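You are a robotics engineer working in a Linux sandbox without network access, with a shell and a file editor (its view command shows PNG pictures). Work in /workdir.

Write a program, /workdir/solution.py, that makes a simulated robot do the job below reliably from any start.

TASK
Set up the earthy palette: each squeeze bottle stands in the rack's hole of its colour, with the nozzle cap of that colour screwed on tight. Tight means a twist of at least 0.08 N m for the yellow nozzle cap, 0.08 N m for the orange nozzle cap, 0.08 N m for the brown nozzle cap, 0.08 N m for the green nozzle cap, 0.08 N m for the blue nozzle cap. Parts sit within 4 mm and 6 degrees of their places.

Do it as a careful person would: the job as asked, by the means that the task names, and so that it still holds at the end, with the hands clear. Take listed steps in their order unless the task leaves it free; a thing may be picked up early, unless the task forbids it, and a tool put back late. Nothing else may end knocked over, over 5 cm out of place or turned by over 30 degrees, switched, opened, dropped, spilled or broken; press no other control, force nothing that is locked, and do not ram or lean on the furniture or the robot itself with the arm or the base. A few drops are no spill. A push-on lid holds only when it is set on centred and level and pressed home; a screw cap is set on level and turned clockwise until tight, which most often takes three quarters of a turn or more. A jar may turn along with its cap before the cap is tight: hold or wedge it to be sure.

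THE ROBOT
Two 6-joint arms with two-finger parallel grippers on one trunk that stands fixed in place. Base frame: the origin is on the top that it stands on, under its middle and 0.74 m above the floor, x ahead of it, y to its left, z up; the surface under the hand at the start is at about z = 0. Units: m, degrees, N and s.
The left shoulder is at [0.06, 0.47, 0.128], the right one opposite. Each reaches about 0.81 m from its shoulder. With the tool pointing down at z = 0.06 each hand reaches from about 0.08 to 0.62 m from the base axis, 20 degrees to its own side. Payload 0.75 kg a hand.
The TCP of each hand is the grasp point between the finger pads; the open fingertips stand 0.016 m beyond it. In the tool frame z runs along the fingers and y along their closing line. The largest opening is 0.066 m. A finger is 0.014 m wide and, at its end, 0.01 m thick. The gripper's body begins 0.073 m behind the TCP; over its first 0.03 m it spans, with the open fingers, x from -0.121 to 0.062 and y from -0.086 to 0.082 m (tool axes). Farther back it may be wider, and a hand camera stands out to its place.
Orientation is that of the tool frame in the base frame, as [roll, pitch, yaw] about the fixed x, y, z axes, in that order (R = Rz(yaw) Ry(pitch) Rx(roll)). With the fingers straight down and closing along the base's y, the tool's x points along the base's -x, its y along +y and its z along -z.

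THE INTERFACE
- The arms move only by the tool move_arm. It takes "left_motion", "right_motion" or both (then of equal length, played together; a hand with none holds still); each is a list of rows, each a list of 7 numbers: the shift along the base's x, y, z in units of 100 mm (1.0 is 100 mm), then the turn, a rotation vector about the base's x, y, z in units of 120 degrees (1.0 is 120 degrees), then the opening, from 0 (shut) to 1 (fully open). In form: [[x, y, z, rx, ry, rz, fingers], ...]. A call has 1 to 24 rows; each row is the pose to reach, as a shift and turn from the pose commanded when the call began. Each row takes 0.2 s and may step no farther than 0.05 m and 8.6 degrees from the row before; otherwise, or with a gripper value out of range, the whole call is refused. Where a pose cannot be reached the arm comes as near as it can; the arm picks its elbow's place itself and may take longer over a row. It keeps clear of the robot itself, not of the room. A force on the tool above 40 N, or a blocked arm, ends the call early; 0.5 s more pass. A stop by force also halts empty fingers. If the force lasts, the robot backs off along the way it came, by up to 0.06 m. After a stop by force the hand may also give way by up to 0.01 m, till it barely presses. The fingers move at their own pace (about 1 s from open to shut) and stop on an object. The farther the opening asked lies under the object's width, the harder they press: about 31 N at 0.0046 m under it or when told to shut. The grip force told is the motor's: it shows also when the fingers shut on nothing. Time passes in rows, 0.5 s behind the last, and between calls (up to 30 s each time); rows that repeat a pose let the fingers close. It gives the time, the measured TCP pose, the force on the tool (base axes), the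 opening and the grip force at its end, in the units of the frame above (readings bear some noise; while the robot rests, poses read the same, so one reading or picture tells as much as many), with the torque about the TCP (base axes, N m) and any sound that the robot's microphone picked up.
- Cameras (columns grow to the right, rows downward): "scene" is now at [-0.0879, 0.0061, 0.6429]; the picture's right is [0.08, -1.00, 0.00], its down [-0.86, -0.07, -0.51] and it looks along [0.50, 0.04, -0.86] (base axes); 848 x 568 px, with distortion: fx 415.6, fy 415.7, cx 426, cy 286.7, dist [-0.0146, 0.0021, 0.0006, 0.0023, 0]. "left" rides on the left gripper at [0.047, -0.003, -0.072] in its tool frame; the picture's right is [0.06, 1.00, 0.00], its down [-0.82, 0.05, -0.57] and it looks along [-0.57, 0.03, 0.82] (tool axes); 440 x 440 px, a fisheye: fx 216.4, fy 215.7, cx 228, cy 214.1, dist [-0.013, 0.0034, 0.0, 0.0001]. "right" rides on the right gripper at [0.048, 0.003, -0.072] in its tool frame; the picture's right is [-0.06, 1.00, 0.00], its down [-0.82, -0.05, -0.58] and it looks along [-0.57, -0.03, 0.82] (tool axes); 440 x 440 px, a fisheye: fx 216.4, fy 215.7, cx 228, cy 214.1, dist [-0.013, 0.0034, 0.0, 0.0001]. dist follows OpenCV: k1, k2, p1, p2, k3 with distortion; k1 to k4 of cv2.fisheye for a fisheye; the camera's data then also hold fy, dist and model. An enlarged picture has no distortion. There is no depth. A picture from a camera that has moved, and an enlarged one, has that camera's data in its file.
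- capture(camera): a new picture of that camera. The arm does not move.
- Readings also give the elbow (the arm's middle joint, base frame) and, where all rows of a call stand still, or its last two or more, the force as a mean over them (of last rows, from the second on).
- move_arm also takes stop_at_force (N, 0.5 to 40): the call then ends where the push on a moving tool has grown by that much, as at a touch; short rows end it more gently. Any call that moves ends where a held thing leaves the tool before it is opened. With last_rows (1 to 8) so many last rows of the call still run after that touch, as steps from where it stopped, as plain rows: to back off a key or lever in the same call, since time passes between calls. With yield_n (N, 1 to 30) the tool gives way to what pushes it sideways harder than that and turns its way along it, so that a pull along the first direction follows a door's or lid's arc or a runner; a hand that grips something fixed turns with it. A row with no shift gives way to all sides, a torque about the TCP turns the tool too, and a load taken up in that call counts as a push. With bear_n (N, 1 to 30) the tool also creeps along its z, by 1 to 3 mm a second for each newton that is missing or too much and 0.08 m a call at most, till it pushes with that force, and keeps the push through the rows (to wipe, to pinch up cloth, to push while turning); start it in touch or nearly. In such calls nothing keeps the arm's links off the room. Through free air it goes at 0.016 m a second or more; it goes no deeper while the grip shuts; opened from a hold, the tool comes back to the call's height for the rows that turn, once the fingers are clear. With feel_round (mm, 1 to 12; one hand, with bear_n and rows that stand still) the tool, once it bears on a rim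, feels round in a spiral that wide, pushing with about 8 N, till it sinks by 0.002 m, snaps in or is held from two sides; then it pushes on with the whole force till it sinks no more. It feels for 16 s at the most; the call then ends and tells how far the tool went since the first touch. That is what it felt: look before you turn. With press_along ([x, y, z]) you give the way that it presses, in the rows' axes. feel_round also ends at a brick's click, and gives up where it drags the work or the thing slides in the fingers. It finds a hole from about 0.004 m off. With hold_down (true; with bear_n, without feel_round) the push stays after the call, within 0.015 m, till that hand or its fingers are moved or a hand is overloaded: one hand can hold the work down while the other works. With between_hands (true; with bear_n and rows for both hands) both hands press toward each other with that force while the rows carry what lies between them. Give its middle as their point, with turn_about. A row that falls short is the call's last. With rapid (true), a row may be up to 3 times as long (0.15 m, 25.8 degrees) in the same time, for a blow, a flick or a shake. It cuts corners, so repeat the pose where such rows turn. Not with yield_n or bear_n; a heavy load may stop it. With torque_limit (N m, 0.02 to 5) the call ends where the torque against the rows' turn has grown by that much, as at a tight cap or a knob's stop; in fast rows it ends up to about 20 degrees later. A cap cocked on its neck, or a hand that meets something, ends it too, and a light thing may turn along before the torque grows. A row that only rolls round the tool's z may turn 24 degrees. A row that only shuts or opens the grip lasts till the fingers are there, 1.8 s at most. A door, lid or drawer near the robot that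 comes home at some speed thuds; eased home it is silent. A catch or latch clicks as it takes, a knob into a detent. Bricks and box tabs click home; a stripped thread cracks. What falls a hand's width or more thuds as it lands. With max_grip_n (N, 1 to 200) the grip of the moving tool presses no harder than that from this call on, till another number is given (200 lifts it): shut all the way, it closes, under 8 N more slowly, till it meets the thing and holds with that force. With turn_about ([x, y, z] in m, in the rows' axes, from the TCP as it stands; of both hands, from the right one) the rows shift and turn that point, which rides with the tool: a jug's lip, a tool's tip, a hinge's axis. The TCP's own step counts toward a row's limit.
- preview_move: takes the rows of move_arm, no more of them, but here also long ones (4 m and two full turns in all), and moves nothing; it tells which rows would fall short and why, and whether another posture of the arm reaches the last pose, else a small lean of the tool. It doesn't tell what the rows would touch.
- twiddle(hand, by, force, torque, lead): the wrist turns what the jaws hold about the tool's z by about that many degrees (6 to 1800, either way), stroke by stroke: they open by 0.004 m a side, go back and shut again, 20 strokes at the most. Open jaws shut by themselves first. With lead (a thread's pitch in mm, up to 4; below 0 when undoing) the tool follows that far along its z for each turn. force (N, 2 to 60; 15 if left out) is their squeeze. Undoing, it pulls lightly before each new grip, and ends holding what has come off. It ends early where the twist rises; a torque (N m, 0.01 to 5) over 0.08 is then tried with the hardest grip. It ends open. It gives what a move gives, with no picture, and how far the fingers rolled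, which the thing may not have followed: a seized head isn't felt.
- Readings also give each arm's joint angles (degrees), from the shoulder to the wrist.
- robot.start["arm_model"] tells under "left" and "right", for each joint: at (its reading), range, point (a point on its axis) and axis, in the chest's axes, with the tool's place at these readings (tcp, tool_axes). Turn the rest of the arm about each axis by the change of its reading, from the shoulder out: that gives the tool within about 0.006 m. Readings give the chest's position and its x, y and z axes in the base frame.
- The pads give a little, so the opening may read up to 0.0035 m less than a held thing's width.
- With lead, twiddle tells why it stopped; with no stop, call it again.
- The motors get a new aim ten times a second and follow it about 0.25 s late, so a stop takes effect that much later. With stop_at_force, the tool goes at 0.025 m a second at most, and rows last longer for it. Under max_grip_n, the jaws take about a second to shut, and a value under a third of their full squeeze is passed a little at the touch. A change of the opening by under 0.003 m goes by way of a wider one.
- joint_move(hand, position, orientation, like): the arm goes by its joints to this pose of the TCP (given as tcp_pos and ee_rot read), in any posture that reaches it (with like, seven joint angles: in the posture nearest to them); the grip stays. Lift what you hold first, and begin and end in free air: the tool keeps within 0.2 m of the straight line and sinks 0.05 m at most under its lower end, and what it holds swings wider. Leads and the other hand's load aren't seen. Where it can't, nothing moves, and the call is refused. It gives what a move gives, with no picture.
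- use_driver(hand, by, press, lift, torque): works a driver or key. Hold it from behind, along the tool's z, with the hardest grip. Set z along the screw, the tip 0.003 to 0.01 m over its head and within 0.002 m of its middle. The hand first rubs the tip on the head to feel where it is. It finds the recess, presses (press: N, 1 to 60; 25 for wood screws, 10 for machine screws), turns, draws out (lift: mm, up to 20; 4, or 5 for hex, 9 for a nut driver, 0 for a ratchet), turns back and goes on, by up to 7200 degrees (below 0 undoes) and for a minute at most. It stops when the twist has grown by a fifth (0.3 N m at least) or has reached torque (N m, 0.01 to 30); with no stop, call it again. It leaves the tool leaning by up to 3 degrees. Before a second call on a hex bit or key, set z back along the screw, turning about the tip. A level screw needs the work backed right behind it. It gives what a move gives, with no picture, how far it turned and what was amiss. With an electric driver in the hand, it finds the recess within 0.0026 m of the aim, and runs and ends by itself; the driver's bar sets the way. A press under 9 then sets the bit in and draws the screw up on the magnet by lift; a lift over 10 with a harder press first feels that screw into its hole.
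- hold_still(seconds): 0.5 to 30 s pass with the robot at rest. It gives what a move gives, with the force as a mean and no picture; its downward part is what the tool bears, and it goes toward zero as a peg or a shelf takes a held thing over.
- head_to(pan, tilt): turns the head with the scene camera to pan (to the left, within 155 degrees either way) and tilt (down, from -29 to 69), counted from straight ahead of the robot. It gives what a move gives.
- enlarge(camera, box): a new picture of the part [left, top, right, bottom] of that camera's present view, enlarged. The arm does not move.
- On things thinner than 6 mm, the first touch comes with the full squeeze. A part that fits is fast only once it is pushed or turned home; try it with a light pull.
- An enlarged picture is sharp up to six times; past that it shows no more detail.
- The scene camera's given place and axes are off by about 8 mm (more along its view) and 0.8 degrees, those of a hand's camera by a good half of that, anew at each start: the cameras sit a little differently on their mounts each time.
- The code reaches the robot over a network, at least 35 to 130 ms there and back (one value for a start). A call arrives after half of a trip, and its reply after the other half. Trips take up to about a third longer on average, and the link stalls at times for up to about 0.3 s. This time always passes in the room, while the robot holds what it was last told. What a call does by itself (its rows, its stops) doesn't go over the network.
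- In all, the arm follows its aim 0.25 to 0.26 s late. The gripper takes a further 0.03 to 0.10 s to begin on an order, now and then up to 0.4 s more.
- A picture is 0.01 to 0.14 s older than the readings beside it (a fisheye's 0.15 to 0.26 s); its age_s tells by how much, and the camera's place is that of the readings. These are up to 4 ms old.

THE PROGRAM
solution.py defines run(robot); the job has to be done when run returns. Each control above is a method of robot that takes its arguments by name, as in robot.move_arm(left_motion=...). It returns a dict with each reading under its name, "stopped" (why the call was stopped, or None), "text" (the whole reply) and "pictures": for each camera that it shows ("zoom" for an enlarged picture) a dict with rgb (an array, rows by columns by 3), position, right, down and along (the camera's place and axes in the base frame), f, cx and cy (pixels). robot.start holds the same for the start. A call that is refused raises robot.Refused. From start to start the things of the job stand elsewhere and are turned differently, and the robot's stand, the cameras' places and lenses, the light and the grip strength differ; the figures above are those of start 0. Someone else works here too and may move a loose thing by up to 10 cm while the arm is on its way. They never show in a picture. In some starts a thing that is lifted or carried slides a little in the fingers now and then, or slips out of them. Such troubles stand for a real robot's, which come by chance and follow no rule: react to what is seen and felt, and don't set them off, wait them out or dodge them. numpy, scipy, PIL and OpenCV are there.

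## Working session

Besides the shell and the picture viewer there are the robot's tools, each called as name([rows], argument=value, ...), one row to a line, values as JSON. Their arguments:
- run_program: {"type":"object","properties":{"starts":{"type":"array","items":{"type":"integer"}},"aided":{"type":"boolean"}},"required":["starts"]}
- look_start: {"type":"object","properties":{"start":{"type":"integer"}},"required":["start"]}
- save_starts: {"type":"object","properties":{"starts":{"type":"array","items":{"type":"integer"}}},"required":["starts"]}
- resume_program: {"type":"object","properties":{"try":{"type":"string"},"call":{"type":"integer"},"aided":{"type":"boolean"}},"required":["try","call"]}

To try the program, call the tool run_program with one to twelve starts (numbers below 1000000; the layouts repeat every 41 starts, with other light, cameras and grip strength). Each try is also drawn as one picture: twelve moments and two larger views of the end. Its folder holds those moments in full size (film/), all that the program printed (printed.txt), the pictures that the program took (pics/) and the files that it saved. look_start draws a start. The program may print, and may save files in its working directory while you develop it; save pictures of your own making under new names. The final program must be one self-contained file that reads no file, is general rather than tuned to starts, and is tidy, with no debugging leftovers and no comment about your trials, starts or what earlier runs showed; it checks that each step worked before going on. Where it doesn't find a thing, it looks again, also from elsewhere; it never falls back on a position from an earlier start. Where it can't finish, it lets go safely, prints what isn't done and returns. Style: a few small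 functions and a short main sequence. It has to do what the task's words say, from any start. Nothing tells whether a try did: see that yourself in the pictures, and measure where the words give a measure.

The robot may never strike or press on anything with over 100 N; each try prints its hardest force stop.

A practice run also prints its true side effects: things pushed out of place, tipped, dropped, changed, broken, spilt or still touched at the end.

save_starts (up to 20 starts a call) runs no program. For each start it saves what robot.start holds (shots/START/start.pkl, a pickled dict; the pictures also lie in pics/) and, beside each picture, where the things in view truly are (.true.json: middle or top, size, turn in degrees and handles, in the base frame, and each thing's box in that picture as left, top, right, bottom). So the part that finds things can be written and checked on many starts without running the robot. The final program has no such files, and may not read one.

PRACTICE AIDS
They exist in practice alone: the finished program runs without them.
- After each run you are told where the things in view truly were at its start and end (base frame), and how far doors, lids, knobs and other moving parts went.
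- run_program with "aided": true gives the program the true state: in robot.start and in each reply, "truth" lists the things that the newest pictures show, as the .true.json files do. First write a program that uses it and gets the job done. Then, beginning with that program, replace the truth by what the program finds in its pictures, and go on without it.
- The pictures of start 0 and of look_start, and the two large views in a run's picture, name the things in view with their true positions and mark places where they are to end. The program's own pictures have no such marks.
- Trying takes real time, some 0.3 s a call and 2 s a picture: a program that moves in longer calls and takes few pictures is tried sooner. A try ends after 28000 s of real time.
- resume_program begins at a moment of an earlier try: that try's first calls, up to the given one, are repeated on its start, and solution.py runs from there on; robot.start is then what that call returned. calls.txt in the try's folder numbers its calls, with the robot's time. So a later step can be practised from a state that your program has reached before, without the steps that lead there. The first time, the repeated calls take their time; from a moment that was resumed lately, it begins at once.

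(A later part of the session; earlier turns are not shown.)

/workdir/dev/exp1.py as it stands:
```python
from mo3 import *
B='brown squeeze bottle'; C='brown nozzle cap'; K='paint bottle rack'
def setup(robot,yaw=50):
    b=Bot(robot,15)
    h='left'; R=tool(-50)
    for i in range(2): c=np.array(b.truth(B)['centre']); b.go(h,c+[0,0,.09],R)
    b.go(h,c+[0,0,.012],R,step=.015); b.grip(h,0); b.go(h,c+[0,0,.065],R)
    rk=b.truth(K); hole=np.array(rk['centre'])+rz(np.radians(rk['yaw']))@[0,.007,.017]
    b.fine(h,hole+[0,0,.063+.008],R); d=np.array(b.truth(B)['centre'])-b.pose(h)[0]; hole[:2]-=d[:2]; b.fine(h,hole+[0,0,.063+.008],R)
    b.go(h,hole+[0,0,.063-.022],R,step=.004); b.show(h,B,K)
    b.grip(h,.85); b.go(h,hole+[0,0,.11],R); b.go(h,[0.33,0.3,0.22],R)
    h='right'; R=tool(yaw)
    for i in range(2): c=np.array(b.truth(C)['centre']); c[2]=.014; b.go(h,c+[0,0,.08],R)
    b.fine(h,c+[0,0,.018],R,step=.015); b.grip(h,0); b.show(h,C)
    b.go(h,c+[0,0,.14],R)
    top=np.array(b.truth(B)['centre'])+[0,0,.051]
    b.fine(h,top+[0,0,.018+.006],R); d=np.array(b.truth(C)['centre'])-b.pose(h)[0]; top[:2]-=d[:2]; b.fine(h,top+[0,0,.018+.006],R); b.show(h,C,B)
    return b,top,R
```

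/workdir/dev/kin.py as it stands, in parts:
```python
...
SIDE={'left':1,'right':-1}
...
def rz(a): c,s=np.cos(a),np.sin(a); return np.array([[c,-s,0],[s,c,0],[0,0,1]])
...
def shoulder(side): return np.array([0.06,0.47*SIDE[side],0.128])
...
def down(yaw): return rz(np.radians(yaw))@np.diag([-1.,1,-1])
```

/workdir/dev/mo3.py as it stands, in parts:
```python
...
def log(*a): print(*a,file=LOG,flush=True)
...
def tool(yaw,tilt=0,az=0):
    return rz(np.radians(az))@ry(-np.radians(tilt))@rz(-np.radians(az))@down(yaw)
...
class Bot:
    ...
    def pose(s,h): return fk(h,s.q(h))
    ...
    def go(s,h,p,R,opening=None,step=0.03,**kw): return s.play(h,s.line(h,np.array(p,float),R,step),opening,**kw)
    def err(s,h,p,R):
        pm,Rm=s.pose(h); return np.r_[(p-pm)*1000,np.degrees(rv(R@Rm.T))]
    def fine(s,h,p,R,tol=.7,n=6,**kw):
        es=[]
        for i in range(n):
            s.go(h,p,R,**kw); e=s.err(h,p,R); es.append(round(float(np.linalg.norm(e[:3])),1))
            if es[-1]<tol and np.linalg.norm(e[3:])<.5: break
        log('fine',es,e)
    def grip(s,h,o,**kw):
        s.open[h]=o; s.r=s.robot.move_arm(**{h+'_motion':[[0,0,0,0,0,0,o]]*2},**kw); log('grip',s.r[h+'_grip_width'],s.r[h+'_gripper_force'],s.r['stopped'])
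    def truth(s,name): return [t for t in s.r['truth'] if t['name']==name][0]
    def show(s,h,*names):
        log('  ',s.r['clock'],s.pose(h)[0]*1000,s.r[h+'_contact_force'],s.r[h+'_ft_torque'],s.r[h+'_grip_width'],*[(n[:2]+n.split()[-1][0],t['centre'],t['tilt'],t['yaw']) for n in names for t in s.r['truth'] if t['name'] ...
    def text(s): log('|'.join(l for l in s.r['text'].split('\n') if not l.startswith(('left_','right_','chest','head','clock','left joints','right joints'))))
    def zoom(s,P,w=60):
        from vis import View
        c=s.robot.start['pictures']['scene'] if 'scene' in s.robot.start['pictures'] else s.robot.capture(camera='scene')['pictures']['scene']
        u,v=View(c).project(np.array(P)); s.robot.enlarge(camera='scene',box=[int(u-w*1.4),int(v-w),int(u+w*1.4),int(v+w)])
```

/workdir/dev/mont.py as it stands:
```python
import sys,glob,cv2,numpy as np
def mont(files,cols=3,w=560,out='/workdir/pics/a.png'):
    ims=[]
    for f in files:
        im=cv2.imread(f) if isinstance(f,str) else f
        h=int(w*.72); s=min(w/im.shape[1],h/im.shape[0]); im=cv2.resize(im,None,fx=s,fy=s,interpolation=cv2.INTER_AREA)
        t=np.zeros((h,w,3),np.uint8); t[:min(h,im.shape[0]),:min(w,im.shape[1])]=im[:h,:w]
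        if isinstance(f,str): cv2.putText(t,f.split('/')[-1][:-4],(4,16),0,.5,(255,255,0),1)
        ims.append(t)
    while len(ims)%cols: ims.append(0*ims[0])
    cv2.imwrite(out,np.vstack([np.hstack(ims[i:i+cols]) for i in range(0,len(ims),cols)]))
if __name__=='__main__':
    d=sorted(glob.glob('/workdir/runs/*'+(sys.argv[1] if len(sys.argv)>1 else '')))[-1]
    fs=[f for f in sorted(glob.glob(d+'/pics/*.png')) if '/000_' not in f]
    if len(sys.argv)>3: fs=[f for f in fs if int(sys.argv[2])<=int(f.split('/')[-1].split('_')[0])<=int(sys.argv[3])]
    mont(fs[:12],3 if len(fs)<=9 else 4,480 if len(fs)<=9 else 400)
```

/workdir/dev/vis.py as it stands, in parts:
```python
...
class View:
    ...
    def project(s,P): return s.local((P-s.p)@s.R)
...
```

run_program(starts=[15], aided=true)

```text
start 15: the program ran to its end; ended at 122 s after 86 calls; force stops 0; side effects: none; picture: runs/016_start15/film.png
truly, at the start (base frame, m): paint bottle rack middle [0.294, -0.021, 0.031], turned -91.0 degrees; yellow squeeze bottle middle [0.344, 0.29, 0.065], turned -134.0 degrees; orange squeeze bottle middle [0.153, 0.223, 0.065], turned -176.0 degrees; brown squeeze bottle middle [0.406, 0.087, 0.065], turned -61.0 degrees; green squeeze bottle middle [0.197, 0.4, 0.051], turned 36.0 degrees; blue squeeze bottle middle [0.161, 0.131, 0.065], turned -8.0 degrees; yellow nozzle cap middle [0.439, -0.037, 0.037], turned 60.0 degrees; orange nozzle cap middle [0.316, -0.312, 0.037], turned -153.0 degrees; brown nozzle cap middle [0.428, -0.215, 0.037], turned 148.0 degrees; green nozzle cap middle [0.162, -0.204, 0.037], turned 66.0 degrees; blue nozzle cap middle [0.212, -0.359, 0.037], turned 37.0 degrees; bottle work board middle [0.301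, -0.021, 0.007], turned -91.0 degrees; palette leaflet middle [0.577, -0.002, 0.133], turned -90.0 degrees
truly, at the end (base frame, m): paint bottle rack middle [0.29, -0.021, 0.031], turned -91.0 degrees; yellow squeeze bottle middle [0.344, 0.29, 0.065], turned -134.0 degrees; orange squeeze bottle middle [0.153, 0.224, 0.065], turned -176.0 degrees; brown squeeze bottle middle [0.296, -0.022, 0.073], turned -16.0 degrees; green squeeze bottle middle [0.197, 0.4, 0.051], turned 36.0 degrees; blue squeeze bottle middle [0.161, 0.131, 0.065], turned -8.0 degrees; yellow nozzle cap middle [0.439, -0.037, 0.037], turned 60.0 degrees; orange nozzle cap middle [0.316, -0.312, 0.037], turned -153.0 degrees; brown nozzle cap middle [0.296, -0.022, 0.133], turned -167.0 degrees; green nozzle cap middle [0.162, -0.204, 0.037], turned 66.0 degrees; blue nozzle cap middle [0.212, -0.359, 0.037], turned 37.0 degrees; bottle work board middle [0.301, -0.021, 0.007], turned -91.0 degrees; palette leaflet middle [0.577, -0.002, 0.133], turned -90.0 degrees
```

```bash
cd /workdir && d=$(ls -d runs/* | tail -1); tail -n +10 $d/log.txt; python dev/mont.py
```

```text
fine [3.1, 0.6] [-0.47 -0.08 -0.28 -0.06 -0.04  0.1 ]
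   46.9 [300.45 -18.92 148.28] [-6.3, -12.5, -3.1] [0.03, -0.14, 0.02] 0.0274 ('brc', [0.301, -0.02, 0.156], 0, 148.0) ('brb', [0.301, -0.021, 0.073], 0, -61.0)
   48.4 [299.5  -19.87 131.38] [6.4, 10.2, 12.3] [-0.33, 0.21, 0.02] 0.0274 ('brc', [0.3, -0.022, 0.139], 0, 148.0) ('brb', [0.3, -0.022, 0.073], 1, -61.0)
[6.5, 9.7, 19.8] tz 0.02 z 131.0 0.139 cap 148.0 bot -61.0 rel 209.0 0 twist lag -0.04
[-3.3, -11.6, 6.2] tz 0.05 z 128.8 0.137 cap -61.0 bot -58.0 rel 357.0 1 twist lag 0.66
grip 0.0397 0.0 None
   59.4 [298.01 -20.09 128.46] [-8.7, -14.7, -4.0] [0.26, -0.15, -0.04] 0.0397 ('brc', [0.3, -0.021, 0.137], 0, -62.0) ('brb', [0.3, -0.021, 0.073], 0, -58.0) ('par', [0.294, -0.021, 0.031], 0, -91.0)
grip 0.0275 25.3 None
[6.3, 10.8, 19.3] tz 0.06 z 128.1 0.137 cap -62.0 bot -59.0 rel 357.0 0 twist lag 0.02
[0.9, -4.8, 9.9] tz 0.03 z 126.2 0.135 cap 88.0 bot -57.0 rel 145.0 1 twist lag 0.71
grip 0.0396 0.1 None
   71.6 [298.27 -19.46 127.74] [2.2, 2.4, 2.8] [-0.11, 0.11, -0.01] 0.0396 ('brc', [0.298, -0.021, 0.135], 0, 88.0) ('brb', [0.298, -0.021, 0.073], 0, -57.0) ('par', [0.292, -0.021, 0.031], 0, -91.0)
grip 0.0275 25.7 None
[3.3, 6.1, 16.9] tz 0.01 z 127.4 0.135 cap 88.0 bot -57.0 rel 145.0 0 twist lag -0.02
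[-1.4, -5.1, 11.1] tz 0.05 z 125.0 0.134 cap -122.0 bot -58.0 rel 296.0 0 twist lag 0.79
grip 0.0392 0.0 None
   83.9 [298.41 -20.27 127.78] [-6.2, -11.4, -2.2] [0.19, -0.17, -0.01] 0.0392 ('brc', [0.297, -0.022, 0.134], 0, -122.0) ('brb', [0.297, -0.022, 0.073], 0, -58.0) ('par', [0.291, -0.021, 0.031], 0, -91.0)
grip 0.0273 26.3 None
[5.7, 8.7, 20.7] tz 0.02 z 126.4 0.134 cap -122.0 bot -58.0 rel 296.0 1 twist lag -0.01
[5.6, 8.7, 17.8] tz 0.08 z 125.9 0.133 cap -137.0 bot -60.0 rel 283.0 0 twist lag 0.46
[3.8, 6.4, 17.3] tz 0.05 z 125.7 0.133 cap -152.0 bot -60.0 rel 268.0 0 twist lag 0.41
[3.9, 6.0, 15.6] tz 0.06 z 125.7 0.133 cap -167.0 bot -60.0 rel 253.0 0 twist lag 0.16
[-6.4, -12.1, 5.5] tz 0.06 z 125.6 0.133 cap 178.0 bot -60.0 rel 238.0 0 twist lag 0.57
[-6.8, -15.0, 5.9] tz 0.12 z 125.1 0.133 cap 163.0 bot -62.0 rel 225.0 0 twist lag 0.81
[2.1, 5.5, 14.0] tz 0.16 z 125.2 0.133 cap 148.0 bot -72.0 rel 220.0 0 twist lag 0.93
[2.1, 0.9, 13.1] tz 0.11 z 125.1 0.133 cap 133.0 bot -87.0 rel 220.0 0 twist lag 0.93
[5.2, 8.5, 16.8] tz 0.16 z 124.9 0.133 cap 119.0 bot -100.0 rel 219.0 0 twist lag 0.99
[2.9, 5.5, 14.5] tz 0.15 z 124.8 0.133 cap 104.0 bot -112.0 rel 216.0 0 twist lag 0.80
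[4.5, 5.9, 16.6] tz 0.24 z 124.6 0.133 cap 89.0 bot -126.0 rel 215.0 0 twist lag 1.31
[1.2, -0.9, 11.9] tz 0.2 z 124.4 0.133 cap 75.0 bot -134.0 rel 209.0 0 twist lag 1.29
[0.9, -2.8, 11.9] tz 0.18 z 124.0 0.133 cap 60.0 bot -149.0 rel 209.0 0 twist lag 0.88
[1.2, 0.6, 14.2] tz 0.15 z 123.6 0.133 cap 47.0 bot -162.0 rel 209.0 0 twist lag 0.89
[-3.6, -9.1, 7.8] tz 0.11 z 123.6 0.133 cap 32.0 bot -177.0 rel 209.0 1 twist lag 0.87
grip 0.0395 0.0 None
   106.3 [297.78 -19.33 127.96] [-0.6, -0.4, 1.5] [-0.01, 0.06, 0.03] 0.0395 ('brc', [0.297, -0.022, 0.133], 0, 32.0) ('brb', [0.297, -0.022, 0.073], 0, -177.0) ('par', [0.291, -0.021, 0.031], 0, -91.0)
grip 0.0275 26.2 None
[6.2, 10.5, 20.0] tz -0.03 z 125.0 0.133 cap 32.0 bot -177.0 rel 209.0 0 twist lag -0.19
[1.7, 1.9, 14.9] tz 0.13 z 124.3 0.133 cap -18.0 bot 133.0 rel 209.0 0 twist lag 0.89
[0.2, -1.1, 10.6] tz 0.07 z 123.9 0.133 cap -70.0 bot 81.0 rel 209.0 0 twist lag 0.89
[2.3, 0.9, 13.9] tz 0.17 z 123.6 0.133 cap -120.0 bot 31.0 rel 209.0 0 twist lag 1.00
[3.4, 1.9, 15.8] tz 0.28 z 122.4 0.133 cap -166.0 bot -15.0 rel 209.0 1 twist lag 1.16
grip 0.0389 0.0 None
   120.4 [298.1  -19.6  127.07] [4.3, 7.6, 5.6] [-0.25, 0.19, -0.01] 0.0389 ('brc', [0.296, -0.022, 0.133], 0, -167.0) ('brb', [0.296, -0.022, 0.073], 0, -16.0) ('par', [0.29, -0.021, 0.031], 0, -91.0)
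```

```bash
cd /workdir
cat > solution.py <<'EOF'
import sys; sys.path.insert(0,'/workdir/dev')
from exp1 import *
def run(robot):
    b=Bot(robot,15)
    h='left'; R=tool(-50)
    for i in range(2): c=np.array(b.truth(B)['centre']); b.go(h,c+[0,0,.09],R)
    b.go(h,c+[0,0,.012],R,step=.015); b.grip(h,0); b.go(h,c+[0,0,.065],R)
    def hole():
        rk=b.truth(K); return np.array(rk['centre'])+rz(np.radians(rk['yaw']))@[0,.007,.017]
    def rel(n,t): return (np.array(b.truth(n)['centre'])-t)*1000
    b.fine(h,hole()+[0,0,.063+.008],R); d=np.array(b.truth(B)['centre'])-b.pose(h)[0]; d[2]=0
    for off in ([.002,0,0],[0,.003,0],[-.004,0,0],[0,-.005,0],[.006,0,0],[0,0,0]):
        H=hole(); b.go(h,H-d+[0,0,.063+.008],R,step=.008); b.fine(h,H-d+off+[0,0,.063+.005],R,n=3); r0=rel(B,H)
        b.go(h,H-d+off+[0,0,.063-.012],R,step=.003); log('BOTTLE',off,r0,rel(B,H),b.truth(B)['tilt'],'rack moved',(hole()-H)*1000,b.r[h+'_contact_force'],b.err(h,H-d+off+[0,0,.063-.012],R)[:3])
    b.go(h,hole()-d+[0,0,.063-.022],R,step=.004)
    b.grip(h,.85); b.go(h,hole()+[0,0,.11],R); b.go(h,[0.33,0.3,0.22],R)
    h='right'; R=tool(150)
    for i in range(2): c=np.array(b.truth(C)['centre']); c[2]=.014; b.go(h,c+[0,0,.08],R)
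    b.fine(h,c+[0,0,.018],R,step=.015); b.grip(h,0); b.show(h,C)
    b.go(h,c+[0,0,.14],R)
    def neck(): return np.array(b.truth(B)['centre'])+[0,0,.051]
    b.fine(h,neck()+[0,0,.018+.006],R); d=np.array(b.truth(C)['centre'])-b.pose(h)[0]; d[2]=0
    for off in ([.006,0,0],[0,-.005,0],[-.004,0,0],[0,.003,0],[.002,0,0],[0,0,0]):
        H=neck(); b.go(h,H-d+[0,0,.018+.010],R,step=.008); b.fine(h,H-d+off+[0,0,.018+.005],R,n=3); r0=rel(C,H)
        b.go(h,H-d+off+[0,0,.018-.010],R,step=.003); log('CAP',off,r0,rel(C,H),b.truth(C)['tilt'],b.truth(B)['tilt'],'bottle moved',(neck()-H)*1000,b.r[h+'_contact_force'],b.err(h,H-d+off+[0,0,.018-.010],R)[:3])
        if 'sound' in b.r['text']: b.text()
    b.show(h,C,B,K)
    b.grip(h,.6);b.go(h,neck()+[0,0,.1],R)
EOF
```

```text
(no output)
```

run_program(starts=[15], aided=true)

```text
start 15: the program ran to its end; ended at 107 s after 95 calls; force stops 0; side effects: none; picture: runs/017_start15/film.png
truly, at the start (base frame, m): paint bottle rack middle [0.294, -0.021, 0.031], turned -91.0 degrees; yellow squeeze bottle middle [0.344, 0.29, 0.065], turned -134.0 degrees; orange squeeze bottle middle [0.153, 0.223, 0.065], turned -176.0 degrees; brown squeeze bottle middle [0.406, 0.087, 0.065], turned -61.0 degrees; green squeeze bottle middle [0.197, 0.4, 0.051], turned 36.0 degrees; blue squeeze bottle middle [0.161, 0.131, 0.065], turned -8.0 degrees; yellow nozzle cap middle [0.439, -0.037, 0.037], turned 60.0 degrees; orange nozzle cap middle [0.316, -0.312, 0.037], turned -153.0 degrees; brown nozzle cap middle [0.428, -0.215, 0.037], turned 148.0 degrees; green nozzle cap middle [0.162, -0.204, 0.037], turned 66.0 degrees; blue nozzle cap middle [0.212, -0.359, 0.037], turned 37.0 degrees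; bottle work board middle [0.301, -0.021, 0.007], turned -91.0 degrees; palette leaflet middle [0.577, -0.002, 0.133], turned -90.0 degrees
truly, at the end (base frame, m): paint bottle rack middle [0.294, -0.02, 0.031], turned -91.0 degrees; yellow squeeze bottle middle [0.344, 0.29, 0.065], turned -134.0 degrees; orange squeeze bottle middle [0.153, 0.223, 0.065], turned -176.0 degrees; brown squeeze bottle middle [0.301, -0.02, 0.073], turned -62.0 degrees; green squeeze bottle middle [0.197, 0.4, 0.051], turned 36.0 degrees; blue squeeze bottle middle [0.161, 0.131, 0.065], turned -8.0 degrees; yellow nozzle cap middle [0.439, -0.037, 0.037], turned 60.0 degrees; orange nozzle cap middle [0.316, -0.312, 0.037], turned -153.0 degrees; brown nozzle cap middle [0.313, -0.023, 0.139], turned 138.0 degrees; green nozzle cap middle [0.162, -0.204, 0.037], turned 66.0 degrees; blue nozzle cap middle [0.212, -0.359, 0.037], turned 37.0 degrees; bottle work board middle [0.301, -0.021, 0.007], turned -91.0 degrees; palette leaflet middle [0.577, -0.002, 0.133], turned -90.0 degrees
```

```bash
cd /workdir && d=$(ls -d runs/* | tail -1); grep -v '^fine' $d/log.txt
```

```text
grip 0.0386 25.7 None
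BOTTLE [0.002, 0, 0] [ 3.    0.12 57.  ] [ 1.    0.12 39.  ] 0 rack moved [0. 0. 0.] [10.6, -18.8, 1.3] [1.23 0.64 0.86]
BOTTLE [0, 0.003, 0] [ 0.    3.12 56.  ] [-1.    2.12 43.  ] 1 rack moved [0. 0. 0.] [1.9, -9.0, 5.2] [ 0.68  1.29 -3.42]
BOTTLE [-0.004, 0, 0] [-5.    0.12 53.  ] [-2.    0.12 46.  ] 1 rack moved [0. 1. 0.] [8.5, -16.3, 3.6] [-2.35 -0.28 -6.68]
BOTTLE [0, -0.005, 0] [-1.   -4.88 57.  ] [-1.   -4.88 51.  ] 1 rack moved [0. 0. 0.] [10.4, -23.1, 11.3] [  1.03  -0.2  -11.13]
BOTTLE [0.006, 0, 0] [ 6.   -0.88 54.  ] [ 7.   -0.88 51.  ] 1 rack moved [0. 0. 0.] [11.5, -23.2, 10.8] [ -1.34   1.03 -11.29]
BOTTLE [0, 0, 0] [ 0.    0.12 58.  ] [ 0.    0.12 41.  ] 0 rack moved [0. 0. 0.] [11.2, -21.7, 2.5] [-0.65  0.02 -1.5 ]
grip 0.056 0.1 None
grip 0.0276 25.8 None
   67.2 [ 427.99 -215.13   31.25] [2.1, -0.6, 0.3] [0.0, -0.04, 0.02] 0.0276 ('brc', [0.427, -0.216, 0.037], 0, 148.0)
CAP [0.006, 0, 0] [ 6.  1. 28.] [ 6.  0. 23.] 1 0 bottle moved [0. 0. 0.] [9.0, 15.4, 11.3] [ 1.03  0.01 -9.61]
CAP [0, -0.005, 0] [ 1. -5. 30.] [ 2. -4. 22.] 5 1 bottle moved [0. 1. 0.] [8.5, 12.4, 15.7] [-1.34 -1.88 -8.42]
CAP [-0.004, 0, 0] [-3.  0. 32.] [-8.  4. 17.] 18 1 bottle moved [-1. -1.  0.] [7.6, 13.1, 11.2] [ 1.17 -1.38 -2.12]
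CAP [0, 0.003, 0] [-3.  6. 29.] [-4.  7. 21.] 18 1 bottle moved [2. 1. 0.] [5.9, 10.2, 6.6] [ 1.61 -1.92 -6.19]
CAP [0.002, 0, 0] [ 0.  3. 30.] [ 0.  1. 26.] 17 0 bottle moved [-1. -1.  0.] [7.1, 14.2, 8.8] [ -0.27   0.91 -10.9 ]
CAP [0, 0, 0] [-3.  4. 26.] [-3.  3. 25.] 17 0 bottle moved [0. 0. 0.] [9.2, 17.5, 9.5] [  0.31  -1.15 -10.45]
   104.5 [301.04 -17.26 142.45] [9.2, 17.5, 9.5] [-0.41, 0.13, -0.02] 0.0276 ('brc', [0.298, -0.017, 0.149], 17, 143.0) ('brb', [0.301, -0.02, 0.073], 0, -62.0) ('par', [0.294, -0.02, 0.031], 0, -91.0)
grip 0.0397 0.1 None
```

```bash
cd /workdir
cat > solution.py <<'EOF'
import sys; sys.path.insert(0,'/workdir/dev')
from exp1 import *
def run(robot):
    b,top,R=setup(robot,150); h='right'
    def rel(n,t): return (np.array(b.truth(n)['centre'])-t)*1000
    def neck(): return np.array(b.truth(B)['centre'])+[0,0,.051]
    d=np.array(b.truth(C)['centre'])-b.pose(h)[0]; d[2]=0
    for off in ([0,0,0],[.0015,0,0],[0,-.002,0],[-.002,0,0],[0,.003,0],[.003,0,0],[0,-.004,0],[-.004,0,0]):
        H=neck(); b.go(h,H-d+[0,0,.018+.010],R,step=.008); r1=rel(C,H); b.fine(h,H-d+off+[0,0,.018+.005],R,n=3); r0=rel(C,H)
        b.go(h,H-d+off+[0,0,.018-.006],R,step=.003); log('CAP',off,r1,r0,rel(C,H),b.truth(C)['tilt'],b.truth(B)['tilt'],'bottle moved',(neck()-H)*1000,b.r[h+'_contact_force'],b.err(h,H-d+off+[0,0,.018-.006],R)[:3])
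        if 'sound' in b.r['text']: b.text()
        if off==[0,0,0]: 
            b.robot.capture(camera='right'); b.zoom(top,25)
    b.show(h,C,B,K)
    b.grip(h,.6);b.go(h,neck()+[0,0,.1],R)
EOF
```

```text
(no output)
```

run_program(starts=[15], aided=true)

```text
start 15: the program ran to its end; ended at 97 s after 90 calls; force stops 0; side effects: none; picture: runs/018_start15/film.png
truly, at the start (base frame, m): paint bottle rack middle [0.294, -0.021, 0.031], turned -91.0 degrees; yellow squeeze bottle middle [0.344, 0.29, 0.065], turned -134.0 degrees; orange squeeze bottle middle [0.153, 0.223, 0.065], turned -176.0 degrees; brown squeeze bottle middle [0.406, 0.087, 0.065], turned -61.0 degrees; green squeeze bottle middle [0.197, 0.4, 0.051], turned 36.0 degrees; blue squeeze bottle middle [0.161, 0.131, 0.065], turned -8.0 degrees; yellow nozzle cap middle [0.439, -0.037, 0.037], turned 60.0 degrees; orange nozzle cap middle [0.316, -0.312, 0.037], turned -153.0 degrees; brown nozzle cap middle [0.428, -0.215, 0.037], turned 148.0 degrees; green nozzle cap middle [0.162, -0.204, 0.037], turned 66.0 degrees; blue nozzle cap middle [0.212, -0.359, 0.037], turned 37.0 degrees; bottle work board middle [0.301, -0.021, 0.007], turned -91.0 degrees; palette leaflet middle [0.577, -0.002, 0.133], turned -90.0 degrees
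truly, at the end (base frame, m): paint bottle rack middle [0.293, -0.023, 0.031], turned -91.0 degrees; yellow squeeze bottle middle [0.344, 0.29, 0.065], turned -134.0 degrees; orange squeeze bottle middle [0.153, 0.223, 0.065], turned -176.0 degrees; brown squeeze bottle middle [0.3, -0.023, 0.073], turned -61.0 degrees; green squeeze bottle middle [0.197, 0.4, 0.051], turned 36.0 degrees; blue squeeze bottle middle [0.161, 0.131, 0.065], turned -8.0 degrees; yellow nozzle cap middle [0.439, -0.037, 0.037], turned 60.0 degrees; orange nozzle cap middle [0.316, -0.312, 0.037], turned -153.0 degrees; brown nozzle cap middle [0.3, -0.023, 0.139], turned 149.0 degrees; green nozzle cap middle [0.162, -0.204, 0.037], turned 66.0 degrees; blue nozzle cap middle [0.212, -0.359, 0.037], turned 37.0 degrees; bottle work board middle [0.301, -0.021, 0.007], turned -91.0 degrees; palette leaflet middle [0.577, -0.002, 0.133], turned -90.0 degrees
```

```bash
cd /workdir && d=$(ls -d runs/* | tail -1); grep -v '^fine' $d/log.txt; python dev/mont.py
```

```text
grip 0.0386 25.7 None
   23.1 [303.21 -22.97  91.69] [3.3, -5.5, 4.5] [0.26, 0.25, 0.0] 0.0386 ('brb', [0.301, -0.022, 0.081], 0, -61.0) ('par', [0.294, -0.021, 0.031], 0, -91.0)
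grip 0.0559 0.1 None
grip 0.0273 26.5 None
   42.6 [ 427.76 -214.46   32.34] [-3.7, -3.1, 2.1] [-0.13, 0.38, -0.03] 0.0273 ('brc', [0.427, -0.216, 0.037], 0, 148.0)
   54.8 [300.16 -19.34 146.56] [-6.8, -12.3, -2.8] [0.13, -0.22, 0.01] 0.0273 ('brc', [0.301, -0.021, 0.15], 0, 149.0) ('brb', [0.301, -0.021, 0.073], 0, -62.0)
CAP [0, 0, 0] [ 0.  1. 35.] [ 0. -1. 27.] [-1. -1. 15.] 0 0 bottle moved [-1. -1.  0.] [5.6, 9.1, 3.3] [0.51 0.57 0.99]
CAP [0.0015, 0, 0] [ 0.  0. 31.] [ 1.  0. 26.] [ 1.  0. 16.] 0 0 bottle moved [1. 0. 2.] [3.1, 6.8, 3.9] [ 0.08 -0.06 -0.35]
CAP [0, -0.002, 0] [-1.  0. 30.] [ 0. -2. 30.] [ 0. -1. 17.] 0 0 bottle moved [ 0. -1.  2.] [1.8, 3.3, 4.5] [-0.31 -0.87 -0.65]
CAP [-0.002, 0, 0] [ 0.  0. 32.] [-2.  0. 27.] [-3.  0. 15.] 1 1 bottle moved [-2.  0.  0.] [1.3, 0.1, -5.6] [0.29 0.45 1.2 ]
CAP [0, 0.003, 0] [-1.  0. 31.] [ 0.  5. 26.] [-1.  5. 16.] 1 1 bottle moved [1. 4. 2.] [7.3, 14.1, 3.6] [ 0.15 -1.51 -0.58]
CAP [0.003, 0, 0] [-1.  0. 32.] [ 4.  0. 25.] [ 4. -1. 14.] 1 1 bottle moved [ 3. -1.  0.] [11.5, 21.2, 2.8] [-0.94  1.04  1.68]
CAP [0, -0.004, 0] [ 1. -1. 32.] [ 1. -5. 29.] [ 0. -5. 16.] 2 2 bottle moved [-2. -3.  1.] [2.4, 4.8, 4.8] [0.29 0.54 0.47]
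CAP [-0.004, 0, 0] [ 1. -2. 31.] [-6.  1. 26.] [-6.  0. 19.] 2 2 bottle moved [-4.  0.  5.] [12.6, 23.1, 3.1] [ 1.54 -0.07 -3.58]
   94.3 [294.61 -21.27 146.58] [12.6, 23.1, 3.1] [-0.11, 0.03, 0.0] 0.0273 ('brc', [0.295, -0.023, 0.15], 2, 149.0) ('brb', [0.297, -0.023, 0.085], 2, -62.0) ('par', [0.293, -0.023, 0.031], 0, -91.0)
grip 0.0396 0.0 None
```

View /workdir/pics/a.png

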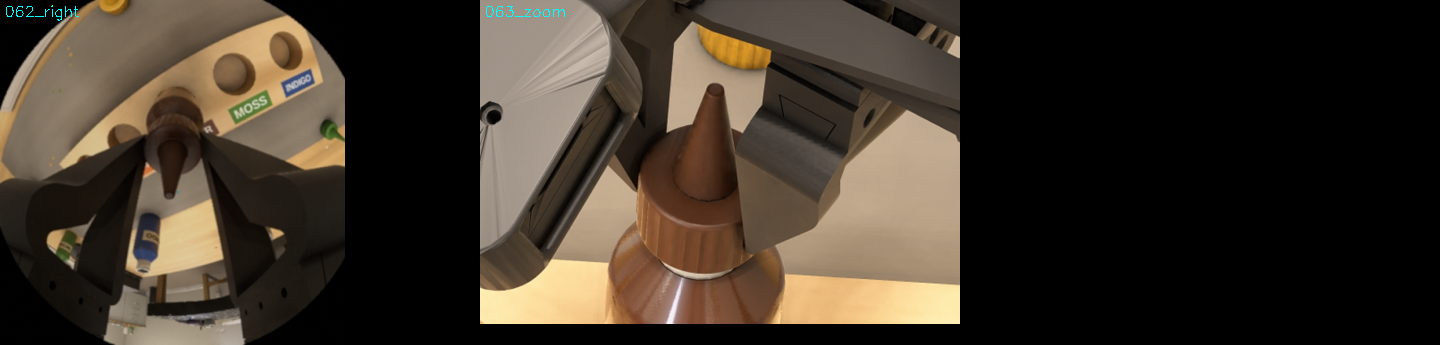

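```bash
cd /workdir
cat > dev/reach.py <<'EOF'
import json,glob,numpy as np
from kin import *
for n in range(30):
    T={}
    for f in glob.glob(f'/workdir/shots/{n}/pics/*.true.json'):
        d=json.load(open(f)); d=d['things'] if isinstance(d,dict) and 'things' in d else d
        for t in d: T[t['name']]=t
    rk=T['paint bottle rack']; bd=T['bottle work board']; lf=T.get('palette leaflet')
    H=[np.array(rk['centre'])+rz(np.radians(rk['yaw']))@[.064*(i-2),.007,0] for i in range(5)]
    print(n,np.round(rk['centre'][:2],2),rk['yaw'],' '.join('%s%.2f'%min(((h[0].upper(),np.linalg.norm((p-shoulder(h))[:2])) for h in SIDE),key=lambda t:t[1]) for p in H),'| board',bd['centre'][:2],bd['yaw'],bd['size'],'leaf',np.round(np.array(lf['centre'])-bd['centre'],3)[:2],lf['yaw'],lf['size'])
EOF
cd dev && python reach.py; python - <<'EOF'
import json
print(open('/workdir/shots/3/pics/000_scene.true.json').read()[:900])
EOF
```

```text
0 [0.29 0.05] -89.0 L0.38 L0.43 L0.49 R0.51 R0.46 | board [0.298, 0.047] -89.0 [0.74, 0.31, 0.014] leaf [ 0.275 -0.018] -89.0 [0.42, 0.193, 0.265]
1 [ 0.3 -0. ] -90.0 L0.42 L0.48 R0.53 R0.47 R0.42 | board [0.309, -0.002] -90.0 [0.74, 0.31, 0.014] leaf [ 0.269 -0.023] -91.0 [0.42, 0.193, 0.265]
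2 [0.24 0.14] 178.0 L0.46 L0.42 L0.38 L0.35 L0.33 | board [0.342, 0.039] -89.0 [0.74, 0.31, 0.014] leaf [0.283 0.   ] -90.0 [0.42, 0.193, 0.265]
3 [0.32 0.03] 134.0 R0.53 R0.54 L0.51 L0.45 L0.39 | board [0.352, -0.014] -91.0 [0.74, 0.31, 0.014] leaf [ 0.275 -0.038] -90.0 [0.42, 0.193, 0.265]
4 [ 0.28 -0.04] 104.0 R0.39 R0.43 R0.48 L0.49 L0.43 | board [0.287, -0.014] -89.0 [0.74, 0.31, 0.014] leaf [ 0.286 -0.018] -90.0 [0.42, 0.193, 0.265]
5 [0.24 0.01] -91.0 L0.39 L0.44 L0.50 R0.45 R0.40 | board [0.251, 0.006] -91.0 [0.74, 0.31, 0.014] leaf [0.274 0.041] -89.0 [0.42, 0.193, 0.265]
6 [ 0.33 -0.07] -102.0 L0.51 R0.55 R0.49 R0.43 R0.37 | board [0.309, -0.002] -90.0 [0.74, 0.31, 0.014] leaf [0.268 0.   ] -90.0 [0.42, 0.193, 0.265]
7 [ 0.31 -0.03] -112.0 L0.49 L0.53 R0.50 R0.44 R0.38 | board [0.259, -0.052] -90.0 [0.74, 0.31, 0.014] leaf [ 0.275 -0.013] -91.0 [0.42, 0.193, 0.265]
8 [0.3  0.02] 46.0 R0.42 R0.48 L0.50 L0.49 L0.48 | board [0.359, 0.048] -90.0 [0.74, 0.31, 0.014] leaf [0.268 0.   ] -90.0 [0.42, 0.193, 0.265]
9 [ 0.29 -0.01] -89.0 L0.42 L0.48 R0.52 R0.46 R0.41 | board [0.298, -0.008] -89.0 [0.74, 0.31, 0.014] leaf [0.289 0.051] -90.0 [0.42, 0.193, 0.265]
10 [ 0.34 -0.03] -79.0 L0.46 L0.52 R0.52 R0.48 R0.44 | board [0.259, -0.002] -90.0 [0.74, 0.31, 0.014] leaf [0.268 0.   ] -90.0 [0.42, 0.193, 0.265]
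11 [ 0.35 -0.05] -90.0 L0.49 L0.55 R0.51 R0.46 R0.42 | board [0.359, -0.052] -90.0 [0.74, 0.31, 0.014] leaf [0.274 0.022] -91.0 [0.42, 0.193, 0.265]
12 [ 0.33 -0.01] -89.0 L0.45 L0.50 R0.54 R0.48 R0.43 | board [0.338, -0.009] -89.0 [0.74, 0.31, 0.014] leaf [ 0.296 -0.143] -91.0 [0.42, 0.193, 0.265]
13 [ 0.3 -0. ] -90.0 L0.42 L0.48 R0.53 R0.47 R0.42 | board [0.309, -0.002] -90.0 [0.74, 0.31, 0.014] leaf [0.268 0.   ] -90.0 [0.42, 0.193, 0.265]
14 [0.34 0.14] -75.0 L0.32 L0.38 L0.43 L0.49 L0.55 | board [0.359, 0.048] -90.0 [0.74, 0.31, 0.014] leaf [0.268 0.   ] -90.0 [0.42, 0.193, 0.265]
15 [ 0.29 -0.02] -91.0 L0.44 L0.49 R0.51 R0.45 R0.40 | board [0.301, -0.021] -91.0 [0.74, 0.31, 0.014] leaf [0.276 0.019] -90.0 [0.42, 0.193, 0.265]
16 [0.18 0.05] 78.0 R0.40 R0.47 L0.44 L0.38 L0.33 | board [0.305, 0.031] -89.0 [0.74, 0.31, 0.014] leaf [ 0.275 -0.052] -90.0 [0.42, 0.193, 0.265]
17 [ 0.3 -0. ] -90.0 L0.42 L0.48 R0.53 R0.47 R0.42 | board [0.309, -0.002] -90.0 [0.74, 0.31, 0.014] leaf [0.273 0.008] -90.0 [0.42, 0.193, 0.265]
18 [ 0.27 -0.07] -101.0 L0.48 R0.51 R0.45 R0.39 R0.33 | board [0.3, -0.025] -92.0 [0.74, 0.31, 0.014] leaf [ 0.286 -0.093] -90.0 [0.42, 0.193, 0.265]
19 [0.24 0.18] 2.0 L0.30 L0.31 L0.34 L0.37 L0.42 | board [0.309, 0.048] -90.0 [0.74, 0.31, 0.014] leaf [ 0.27  -0.012] -91.0 [0.42, 0.193, 0.265]
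{"time_s": 0.0, "things": [{"name": "paint bottle rack", "centre": [0.318, 0.028, 0.031], "size": [0.33, 0.082, 0.034], "yaw": 134.0, "tilt": 0, "foot_top_z": [0.014, 0.048], "box": [324, 270, 501, 419]}, {"name": "yellow squeeze bottle", "centre": [0.59, 0.295, 0.02], "size": [0.04, 0.04, 0.102], "yaw": -90.0, "tilt": 90, "foot_top_z": [-0.008, 0.047], "box": [288, 209, 315, 250]}, {"name": "orange squeeze bottle", "centre": [0.291, 0.443, 0.02], "size": [0.04, 0.04, 0.102], "yaw": -3.0, "tilt": 90, "foot_top_z": [-0.004, 0.045], "box": [149, 331, 215, 357]}, {"name": "brown squeeze bottle", "centre": [0.349, 0.297, 0.065], "size": [0.04, 0.04, 0.102], "yaw": -41.0, "tilt": 0, "foot_top_z": [0.014, 0.116], "box": [250, 281, 284, 330]}, {"name": "green squeeze bottle", "centre": [0.485, 0.446, 0.02], "size": [0.04, 0.04, 0.102], "yaw": -18.0, "tilt": 90, "foot_top_z": [-0.008, 0.048], "bTraceback (most recent call last):
  File "/workdir/dev/reach.py", line 8, in <module>
    rk=T['paint bottle rack']; bd=T['bottle work board']; lf=T.get('palette leaflet')
                                  ~^^^^^^^^^^^^^^^^^^^^^
KeyError: 'bottle work board'
```

```bash
cd /workdir/dev && sed -i "s/bd=T\['bottle work board'\]/bd=T.get('bottle work board',rk)/" reach.py && python reach.py | tail -10 | cut -c1-120; python - <<'EOF'
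import json,glob,numpy as np
from kin import *
# distance of loose things from nearest shoulder, lying ones
for n in range(30):
    T={}
    for f in glob.glob(f'/workdir/shots/{n}/pics/*.true.json'):
        for t in json.load(open(f))['things']: T[t['name']]=t
    s=''
    for k,t in T.items():
        if 'squeeze' in k or 'nozzle' in k:
            d=min(np.linalg.norm((np.array(t['centre'])-shoulder(h))[:2]) for h in SIDE)
            if t['tilt']>20 or d>.5 or d<.22: s+=' %s%s(%.2f,%.2f|%d|%.2f)'%(k[:2],k.split()[-1][0].upper(),*t['centre'][:2],t['tilt'],d)
    print(n,len(T),s)
EOF
```

```text
10 [ 0.34 -0.03] -79.0 L0.46 L0.52 R0.52 R0.48 R0.44 | board [0.259, -0.002] -90.0 [0.74, 0.31, 0.014] leaf [0.268 0.   
11 [ 0.35 -0.05] -90.0 L0.49 L0.55 R0.51 R0.46 R0.42 | board [0.359, -0.052] -90.0 [0.74, 0.31, 0.014] leaf [0.274 0.022
12 [ 0.33 -0.01] -89.0 L0.45 L0.50 R0.54 R0.48 R0.43 | board [0.338, -0.009] -89.0 [0.74, 0.31, 0.014] leaf [ 0.296 -0.1
13 [ 0.3 -0. ] -90.0 L0.42 L0.48 R0.53 R0.47 R0.42 | board [0.309, -0.002] -90.0 [0.74, 0.31, 0.014] leaf [0.268 0.   ] 
14 [0.34 0.14] -75.0 L0.32 L0.38 L0.43 L0.49 L0.55 | board [0.359, 0.048] -90.0 [0.74, 0.31, 0.014] leaf [0.268 0.   ] -
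15 [ 0.29 -0.02] -91.0 L0.44 L0.49 R0.51 R0.45 R0.40 | board [0.301, -0.021] -91.0 [0.74, 0.31, 0.014] leaf [0.276 0.019
16 [0.18 0.05] 78.0 R0.40 R0.47 L0.44 L0.38 L0.33 | board [0.305, 0.031] -89.0 [0.74, 0.31, 0.014] leaf [ 0.275 -0.052] 
17 [ 0.3 -0. ] -90.0 L0.42 L0.48 R0.53 R0.47 R0.42 | board [0.309, -0.002] -90.0 [0.74, 0.31, 0.014] leaf [0.273 0.008] 
18 [ 0.27 -0.07] -101.0 L0.48 R0.51 R0.45 R0.39 R0.33 | board [0.3, -0.025] -92.0 [0.74, 0.31, 0.014] leaf [ 0.286 -0.09
19 [0.24 0.18] 2.0 L0.30 L0.31 L0.34 L0.37 L0.42 | board [0.309, 0.048] -90.0 [0.74, 0.31, 0.014] leaf [ 0.27  -0.012] -
0 13  brB(0.52,0.38|90|0.47) yeC(0.15,-0.29|0|0.20) orC(0.40,-0.08|0|0.52)
1 13  yeB(0.39,0.02|0|0.56) orB(0.36,0.43|90|0.30) blB(0.23,0.40|0|0.18) blC(0.24,-0.35|0|0.22)
2 13  yeB(0.45,0.04|0|0.58) brB(0.19,0.37|0|0.16) blB(0.56,0.40|90|0.51)
3 13  yeB(0.59,0.29|90|0.56) orB(0.29,0.44|90|0.23) grB(0.48,0.45|90|0.43) brC(0.55,-0.35|90|0.51)
4 13  brB(0.50,0.37|90|0.45) grB(0.26,0.42|0|0.20) blB(0.16,0.38|0|0.14) yeC(0.30,-0.44|113|0.24) orC(0.20,-0.35|0|0.18) blC(0.20,-0.30|0|0.22)
5 13  brC(0.39,-0.01|0|0.56)
6 13  brB(0.09,0.26|90|0.21) grB(0.55,0.30|90|0.52) yeC(0.08,-0.24|113|0.23) grC(0.44,0.01|0|0.60)
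7 13  brB(0.18,0.30|0|0.21)
8 13  yeB(0.12,0.22|90|0.26) orB(0.54,0.33|0|0.50) blB(0.23,0.36|0|0.20) yeC(0.26,-0.37|113|0.23) brC(0.15,-0.28|113|0.21) grC(0.54,-0.25|0|0.52)
9 13  brB(0.41,0.04|0|0.56) grB(0.05,0.17|90|0.30) orC(0.42,-0.04|0|0.56)
10 13  grB(0.17,0.29|0|0.21) blB(0.05,-0.11|90|0.36) grC(0.14,-0.32|0|0.17)
11 13  brB(0.45,0.10|0|0.53) yeC(0.57,-0.35|113|0.52) orC(0.49,-0.07|0|0.59) grC(0.25,-0.44|0|0.19)
12 13  brB(0.46,0.05|0|0.58) grB(0.36,0.45|90|0.31)
13 13  orB(0.08,0.28|90|0.20) brB(0.07,0.13|90|0.34) grB(0.25,0.36|0|0.22) yeC(0.24,-0.42|90|0.18) grC(0.17,-0.31|0|0.20)
14 13  yeB(0.40,0.48|90|0.34) blB(0.27,0.50|90|0.21) yeC(0.42,-0.07|0|0.54) brC(0.35,-0.38|113|0.30) grC(0.41,-0.37|113|0.37) blC(0.31,-0.37|90|0.27)
15 13  brB(0.41,0.09|0|0.52) grB(0.20,0.40|0|0.15) yeC(0.44,-0.04|0|0.58) blC(0.21,-0.36|0|0.19)
16 13  orB(0.53,0.34|90|0.49) brB(0.40,-0.06|0|0.53) blB(0.32,0.49|90|0.26) grC(0.24,-0.41|0|0.19)
17 13  yeB(0.18,0.30|0|0.21) grB(0.20,0.44|90|0.14) blB(0.41,-0.02|0|0.57) brC(0.10,-0.06|113|0.41) grC(0.52,-0.35|113|0.47)
18 13  orB(0.06,0.08|90|0.39) brB(0.42,0.43|90|0.36) grB(0.16,0.30|0|0.20) yeC(0.37,0.02|0|0.55)
19 13  blB(0.55,0.32|90|0.51) grC(0.34,-0.02|0|0.53) blC(0.52,-0.26|113|0.51)
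20 13  orC(0.05,-0.27|113|0.20) brC(0.18,-0.36|0|0.16) grC(0.21,-0.45|0|0.15)
21 13  blB(0.07,0.14|90|0.33) brC(0.17,-0.30|0|0.20) blC(0.22,-0.37|0|0.19)
22 14  yeB(0.49,0.07|0|0.59) blB(0.61,0.29|90|0.58) brC(0.15,-0.36|113|0.14) grC(0.44,0.00|0|0.60) blC(0.27,-0.45|0|0.21)
23 13  yeB(0.21,0.49|90|0.15) orC(0.43,0.07|0|0.54) brC(0.44,-0.07|0|0.55) blC(0.48,-0.20|0|0.50)
24 13  yeB(0.42,0.07|0|0.54) orB(0.56,0.30|0|0.52) brB(0.40,0.46|90|0.34) brC(0.14,-0.19|113|0.29) grC(0.48,-0.10|0|0.57)
25 13  blB(0.14,0.27|0|0.22)
26 13  yeB(0.27,0.40|0|0.22) orB(0.20,0.39|0|0.15) orC(0.54,-0.23|0|0.53)
27 14  brB(0.38,-0.01|0|0.56) blB(0.43,-0.08|0|0.54)
28 13  grB(0.47,0.46|90|0.41) blB(0.43,0.09|0|0.53) grC(0.43,-0.10|0|0.52) blC(0.23,-0.40|0|0.19)
29 13  orB(0.48,0.17|0|0.51) grB(0.57,0.45|90|0.51) yeC(0.43,-0.13|0|0.50) blC(0.49,-0.16|0|0.54)Traceback (most recent call last):
  File "/workdir/dev/reach.py", line 10, in <module>
    print(n,np.round(rk['centre'][:2],2),rk['yaw'],' '.join('%s%.2f'%min(((h[0].upper(),np.linalg.norm((p-shoulder(h))[:2])) for h in SIDE),key=lambda t:t[1]) for p in H),'| board',bd['centre'][:2],bd['yaw'],bd['size'],'leaf',np.round(np.array(lf['centre'])-bd['centre'],3)[:2],lf['yaw'],lf['size'])
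                                                                                                                                                                                                                                                    ~~^^^^^^^^^^
TypeError: 'NoneType' object is not subscriptable
```

```bash
cd /workdir && cat > solution.py <<'EOF'
import sys; sys.path.insert(0,'/workdir/dev')
from mo3 import *
from vis import View
def run(robot):
    data=[]
    def keep(r,cam): data.append((r['pictures'][cam],{k:v for k,v in r.items() if k not in('pictures','text')}))
    def jm(h,p,R):
        try: return robot.joint_move(hand=h,position=list(map(float,p)),orientation=list(map(float,Rot.from_matrix(R).as_euler('xyz',degrees=True))))
        except robot.Refused as e: log(h,p,e)
    sc=View(robot.start['pictures']['scene'])
    def zoom(P,w):
        u,v=sc.project(np.array(P)); keep(robot.enlarge(camera='scene',box=[int(u-w*1.49),int(v-w),int(u+w*1.49),int(v+w)]),'zoom')
    jm('right',[.36,-.37,.12],down(90)); keep(robot.capture(camera='right'),'right'); keep(robot.enlarge(camera='right',box=[120,60,340,280]),'zoom')
    jm('right',[.33,-.43,.3],down(0))
    jm('left',[.40,.48,.12],down(0)); keep(robot.capture(camera='left'),'left'); keep(robot.enlarge(camera='left',box=[120,60,340,280]),'zoom')
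    p=np.array([.40,.08,.26]); d=p-sc.p; d/=np.linalg.norm(d)
    z=np.array([0,-1.,0]); z-=d*(z@d); z/=np.linalg.norm(z)
    for x in (d,np.cross(z,d),-d):
        R=np.array([x,np.cross(z,x),z]).T; jm('left',p,R); zoom(p-z*.1,105)
    jm('left',[.33,.43,.3],down(0))
    keep(robot.capture(camera='scene'),'scene')
    zoom([.36,-.37,.01],48); zoom([.33,.48,.01],60); zoom([.06,-.47,.1],130)
    pickle.dump(data,open('data.pkl','wb'))
EOF
```

```text
(no output)
```

run_program(starts=[14], aided=true)

```text
start 14: the program crashed; ended at 19 s after 18 calls; force stops 0; side effects: none; picture: runs/019_start14/film.png
truly, at the start (base frame, m): paint bottle rack middle [0.34, 0.142, 0.031], turned -75.0 degrees; yellow squeeze bottle middle [0.398, 0.485, 0.02], turned 179.0 degrees; orange squeeze bottle middle [0.315, 0.364, 0.065], turned -173.0 degrees; brown squeeze bottle middle [0.465, 0.192, 0.065], turned -67.0 degrees; green squeeze bottle middle [0.172, 0.196, 0.051], turned -172.0 degrees; blue squeeze bottle middle [0.27, 0.496, 0.02], turned 1.0 degrees; yellow nozzle cap middle [0.425, -0.067, 0.037], turned 92.0 degrees; orange nozzle cap middle [0.218, -0.06, 0.037], turned -68.0 degrees; brown nozzle cap middle [0.348, -0.382, 0.011], turned 74.0 degrees; green nozzle cap middle [0.412, -0.372, 0.011], turned -164.0 degrees; blue nozzle cap middle [0.311, -0.371, 0.014], turned -1.0 degrees; bottle work board middle [0.359, 0.048, 0.007], turned -90.0 degrees; palette leaflet middle [0.627, 0.048, 0.133], turned -90.0 degrees
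truly, at the end (base frame, m): paint bottle rack middle [0.34, 0.142, 0.031], turned -75.0 degrees; yellow squeeze bottle middle [0.398, 0.485, 0.02], turned 179.0 degrees; orange squeeze bottle middle [0.315, 0.364, 0.065], turned -173.0 degrees; brown squeeze bottle middle [0.465, 0.192, 0.065], turned -67.0 degrees; green squeeze bottle middle [0.172, 0.196, 0.051], turned -172.0 degrees; blue squeeze bottle middle [0.27, 0.496, 0.02], turned 1.0 degrees; yellow nozzle cap middle [0.425, -0.067, 0.037], turned 92.0 degrees; orange nozzle cap middle [0.218, -0.06, 0.037], turned -68.0 degrees; brown nozzle cap middle [0.348, -0.382, 0.011], turned 74.0 degrees; green nozzle cap middle [0.412, -0.372, 0.011], turned -164.0 degrees; blue nozzle cap middle [0.311, -0.371, 0.014], turned -1.0 degrees
Traceback (most recent call last):
  File "solution.py", line 22, in run
    zoom([.36,-.37,.01],48); zoom([.33,.48,.01],60); zoom([.06,-.47,.1],130)
                                                     ~~~~^^^^^^^^^^^^^^^^^^^
  File "solution.py", line 12, in zoom
    u,v=sc.project(np.array(P)); keep(robot.enlarge(camera='scene',box=[int(u-w*1.49),int(v-w),int(u+w*1.49),int(v+w)]),'zoom')
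                                      ~~~~~~~~~~~~~^^^^^^^^^^^^^^^^^^^^^^^^^^^^^^^^^^^^^^^^^^^^^^^^^^^^^^^^^^^^^^^^^^^^
Refused: 1090 is not a number from 0 to 848
```

```bash
cd /workdir && d=$(ls -d runs/* | tail -1); cat $d/log.txt; python dev/mont.py
```

```text
(no output)
```

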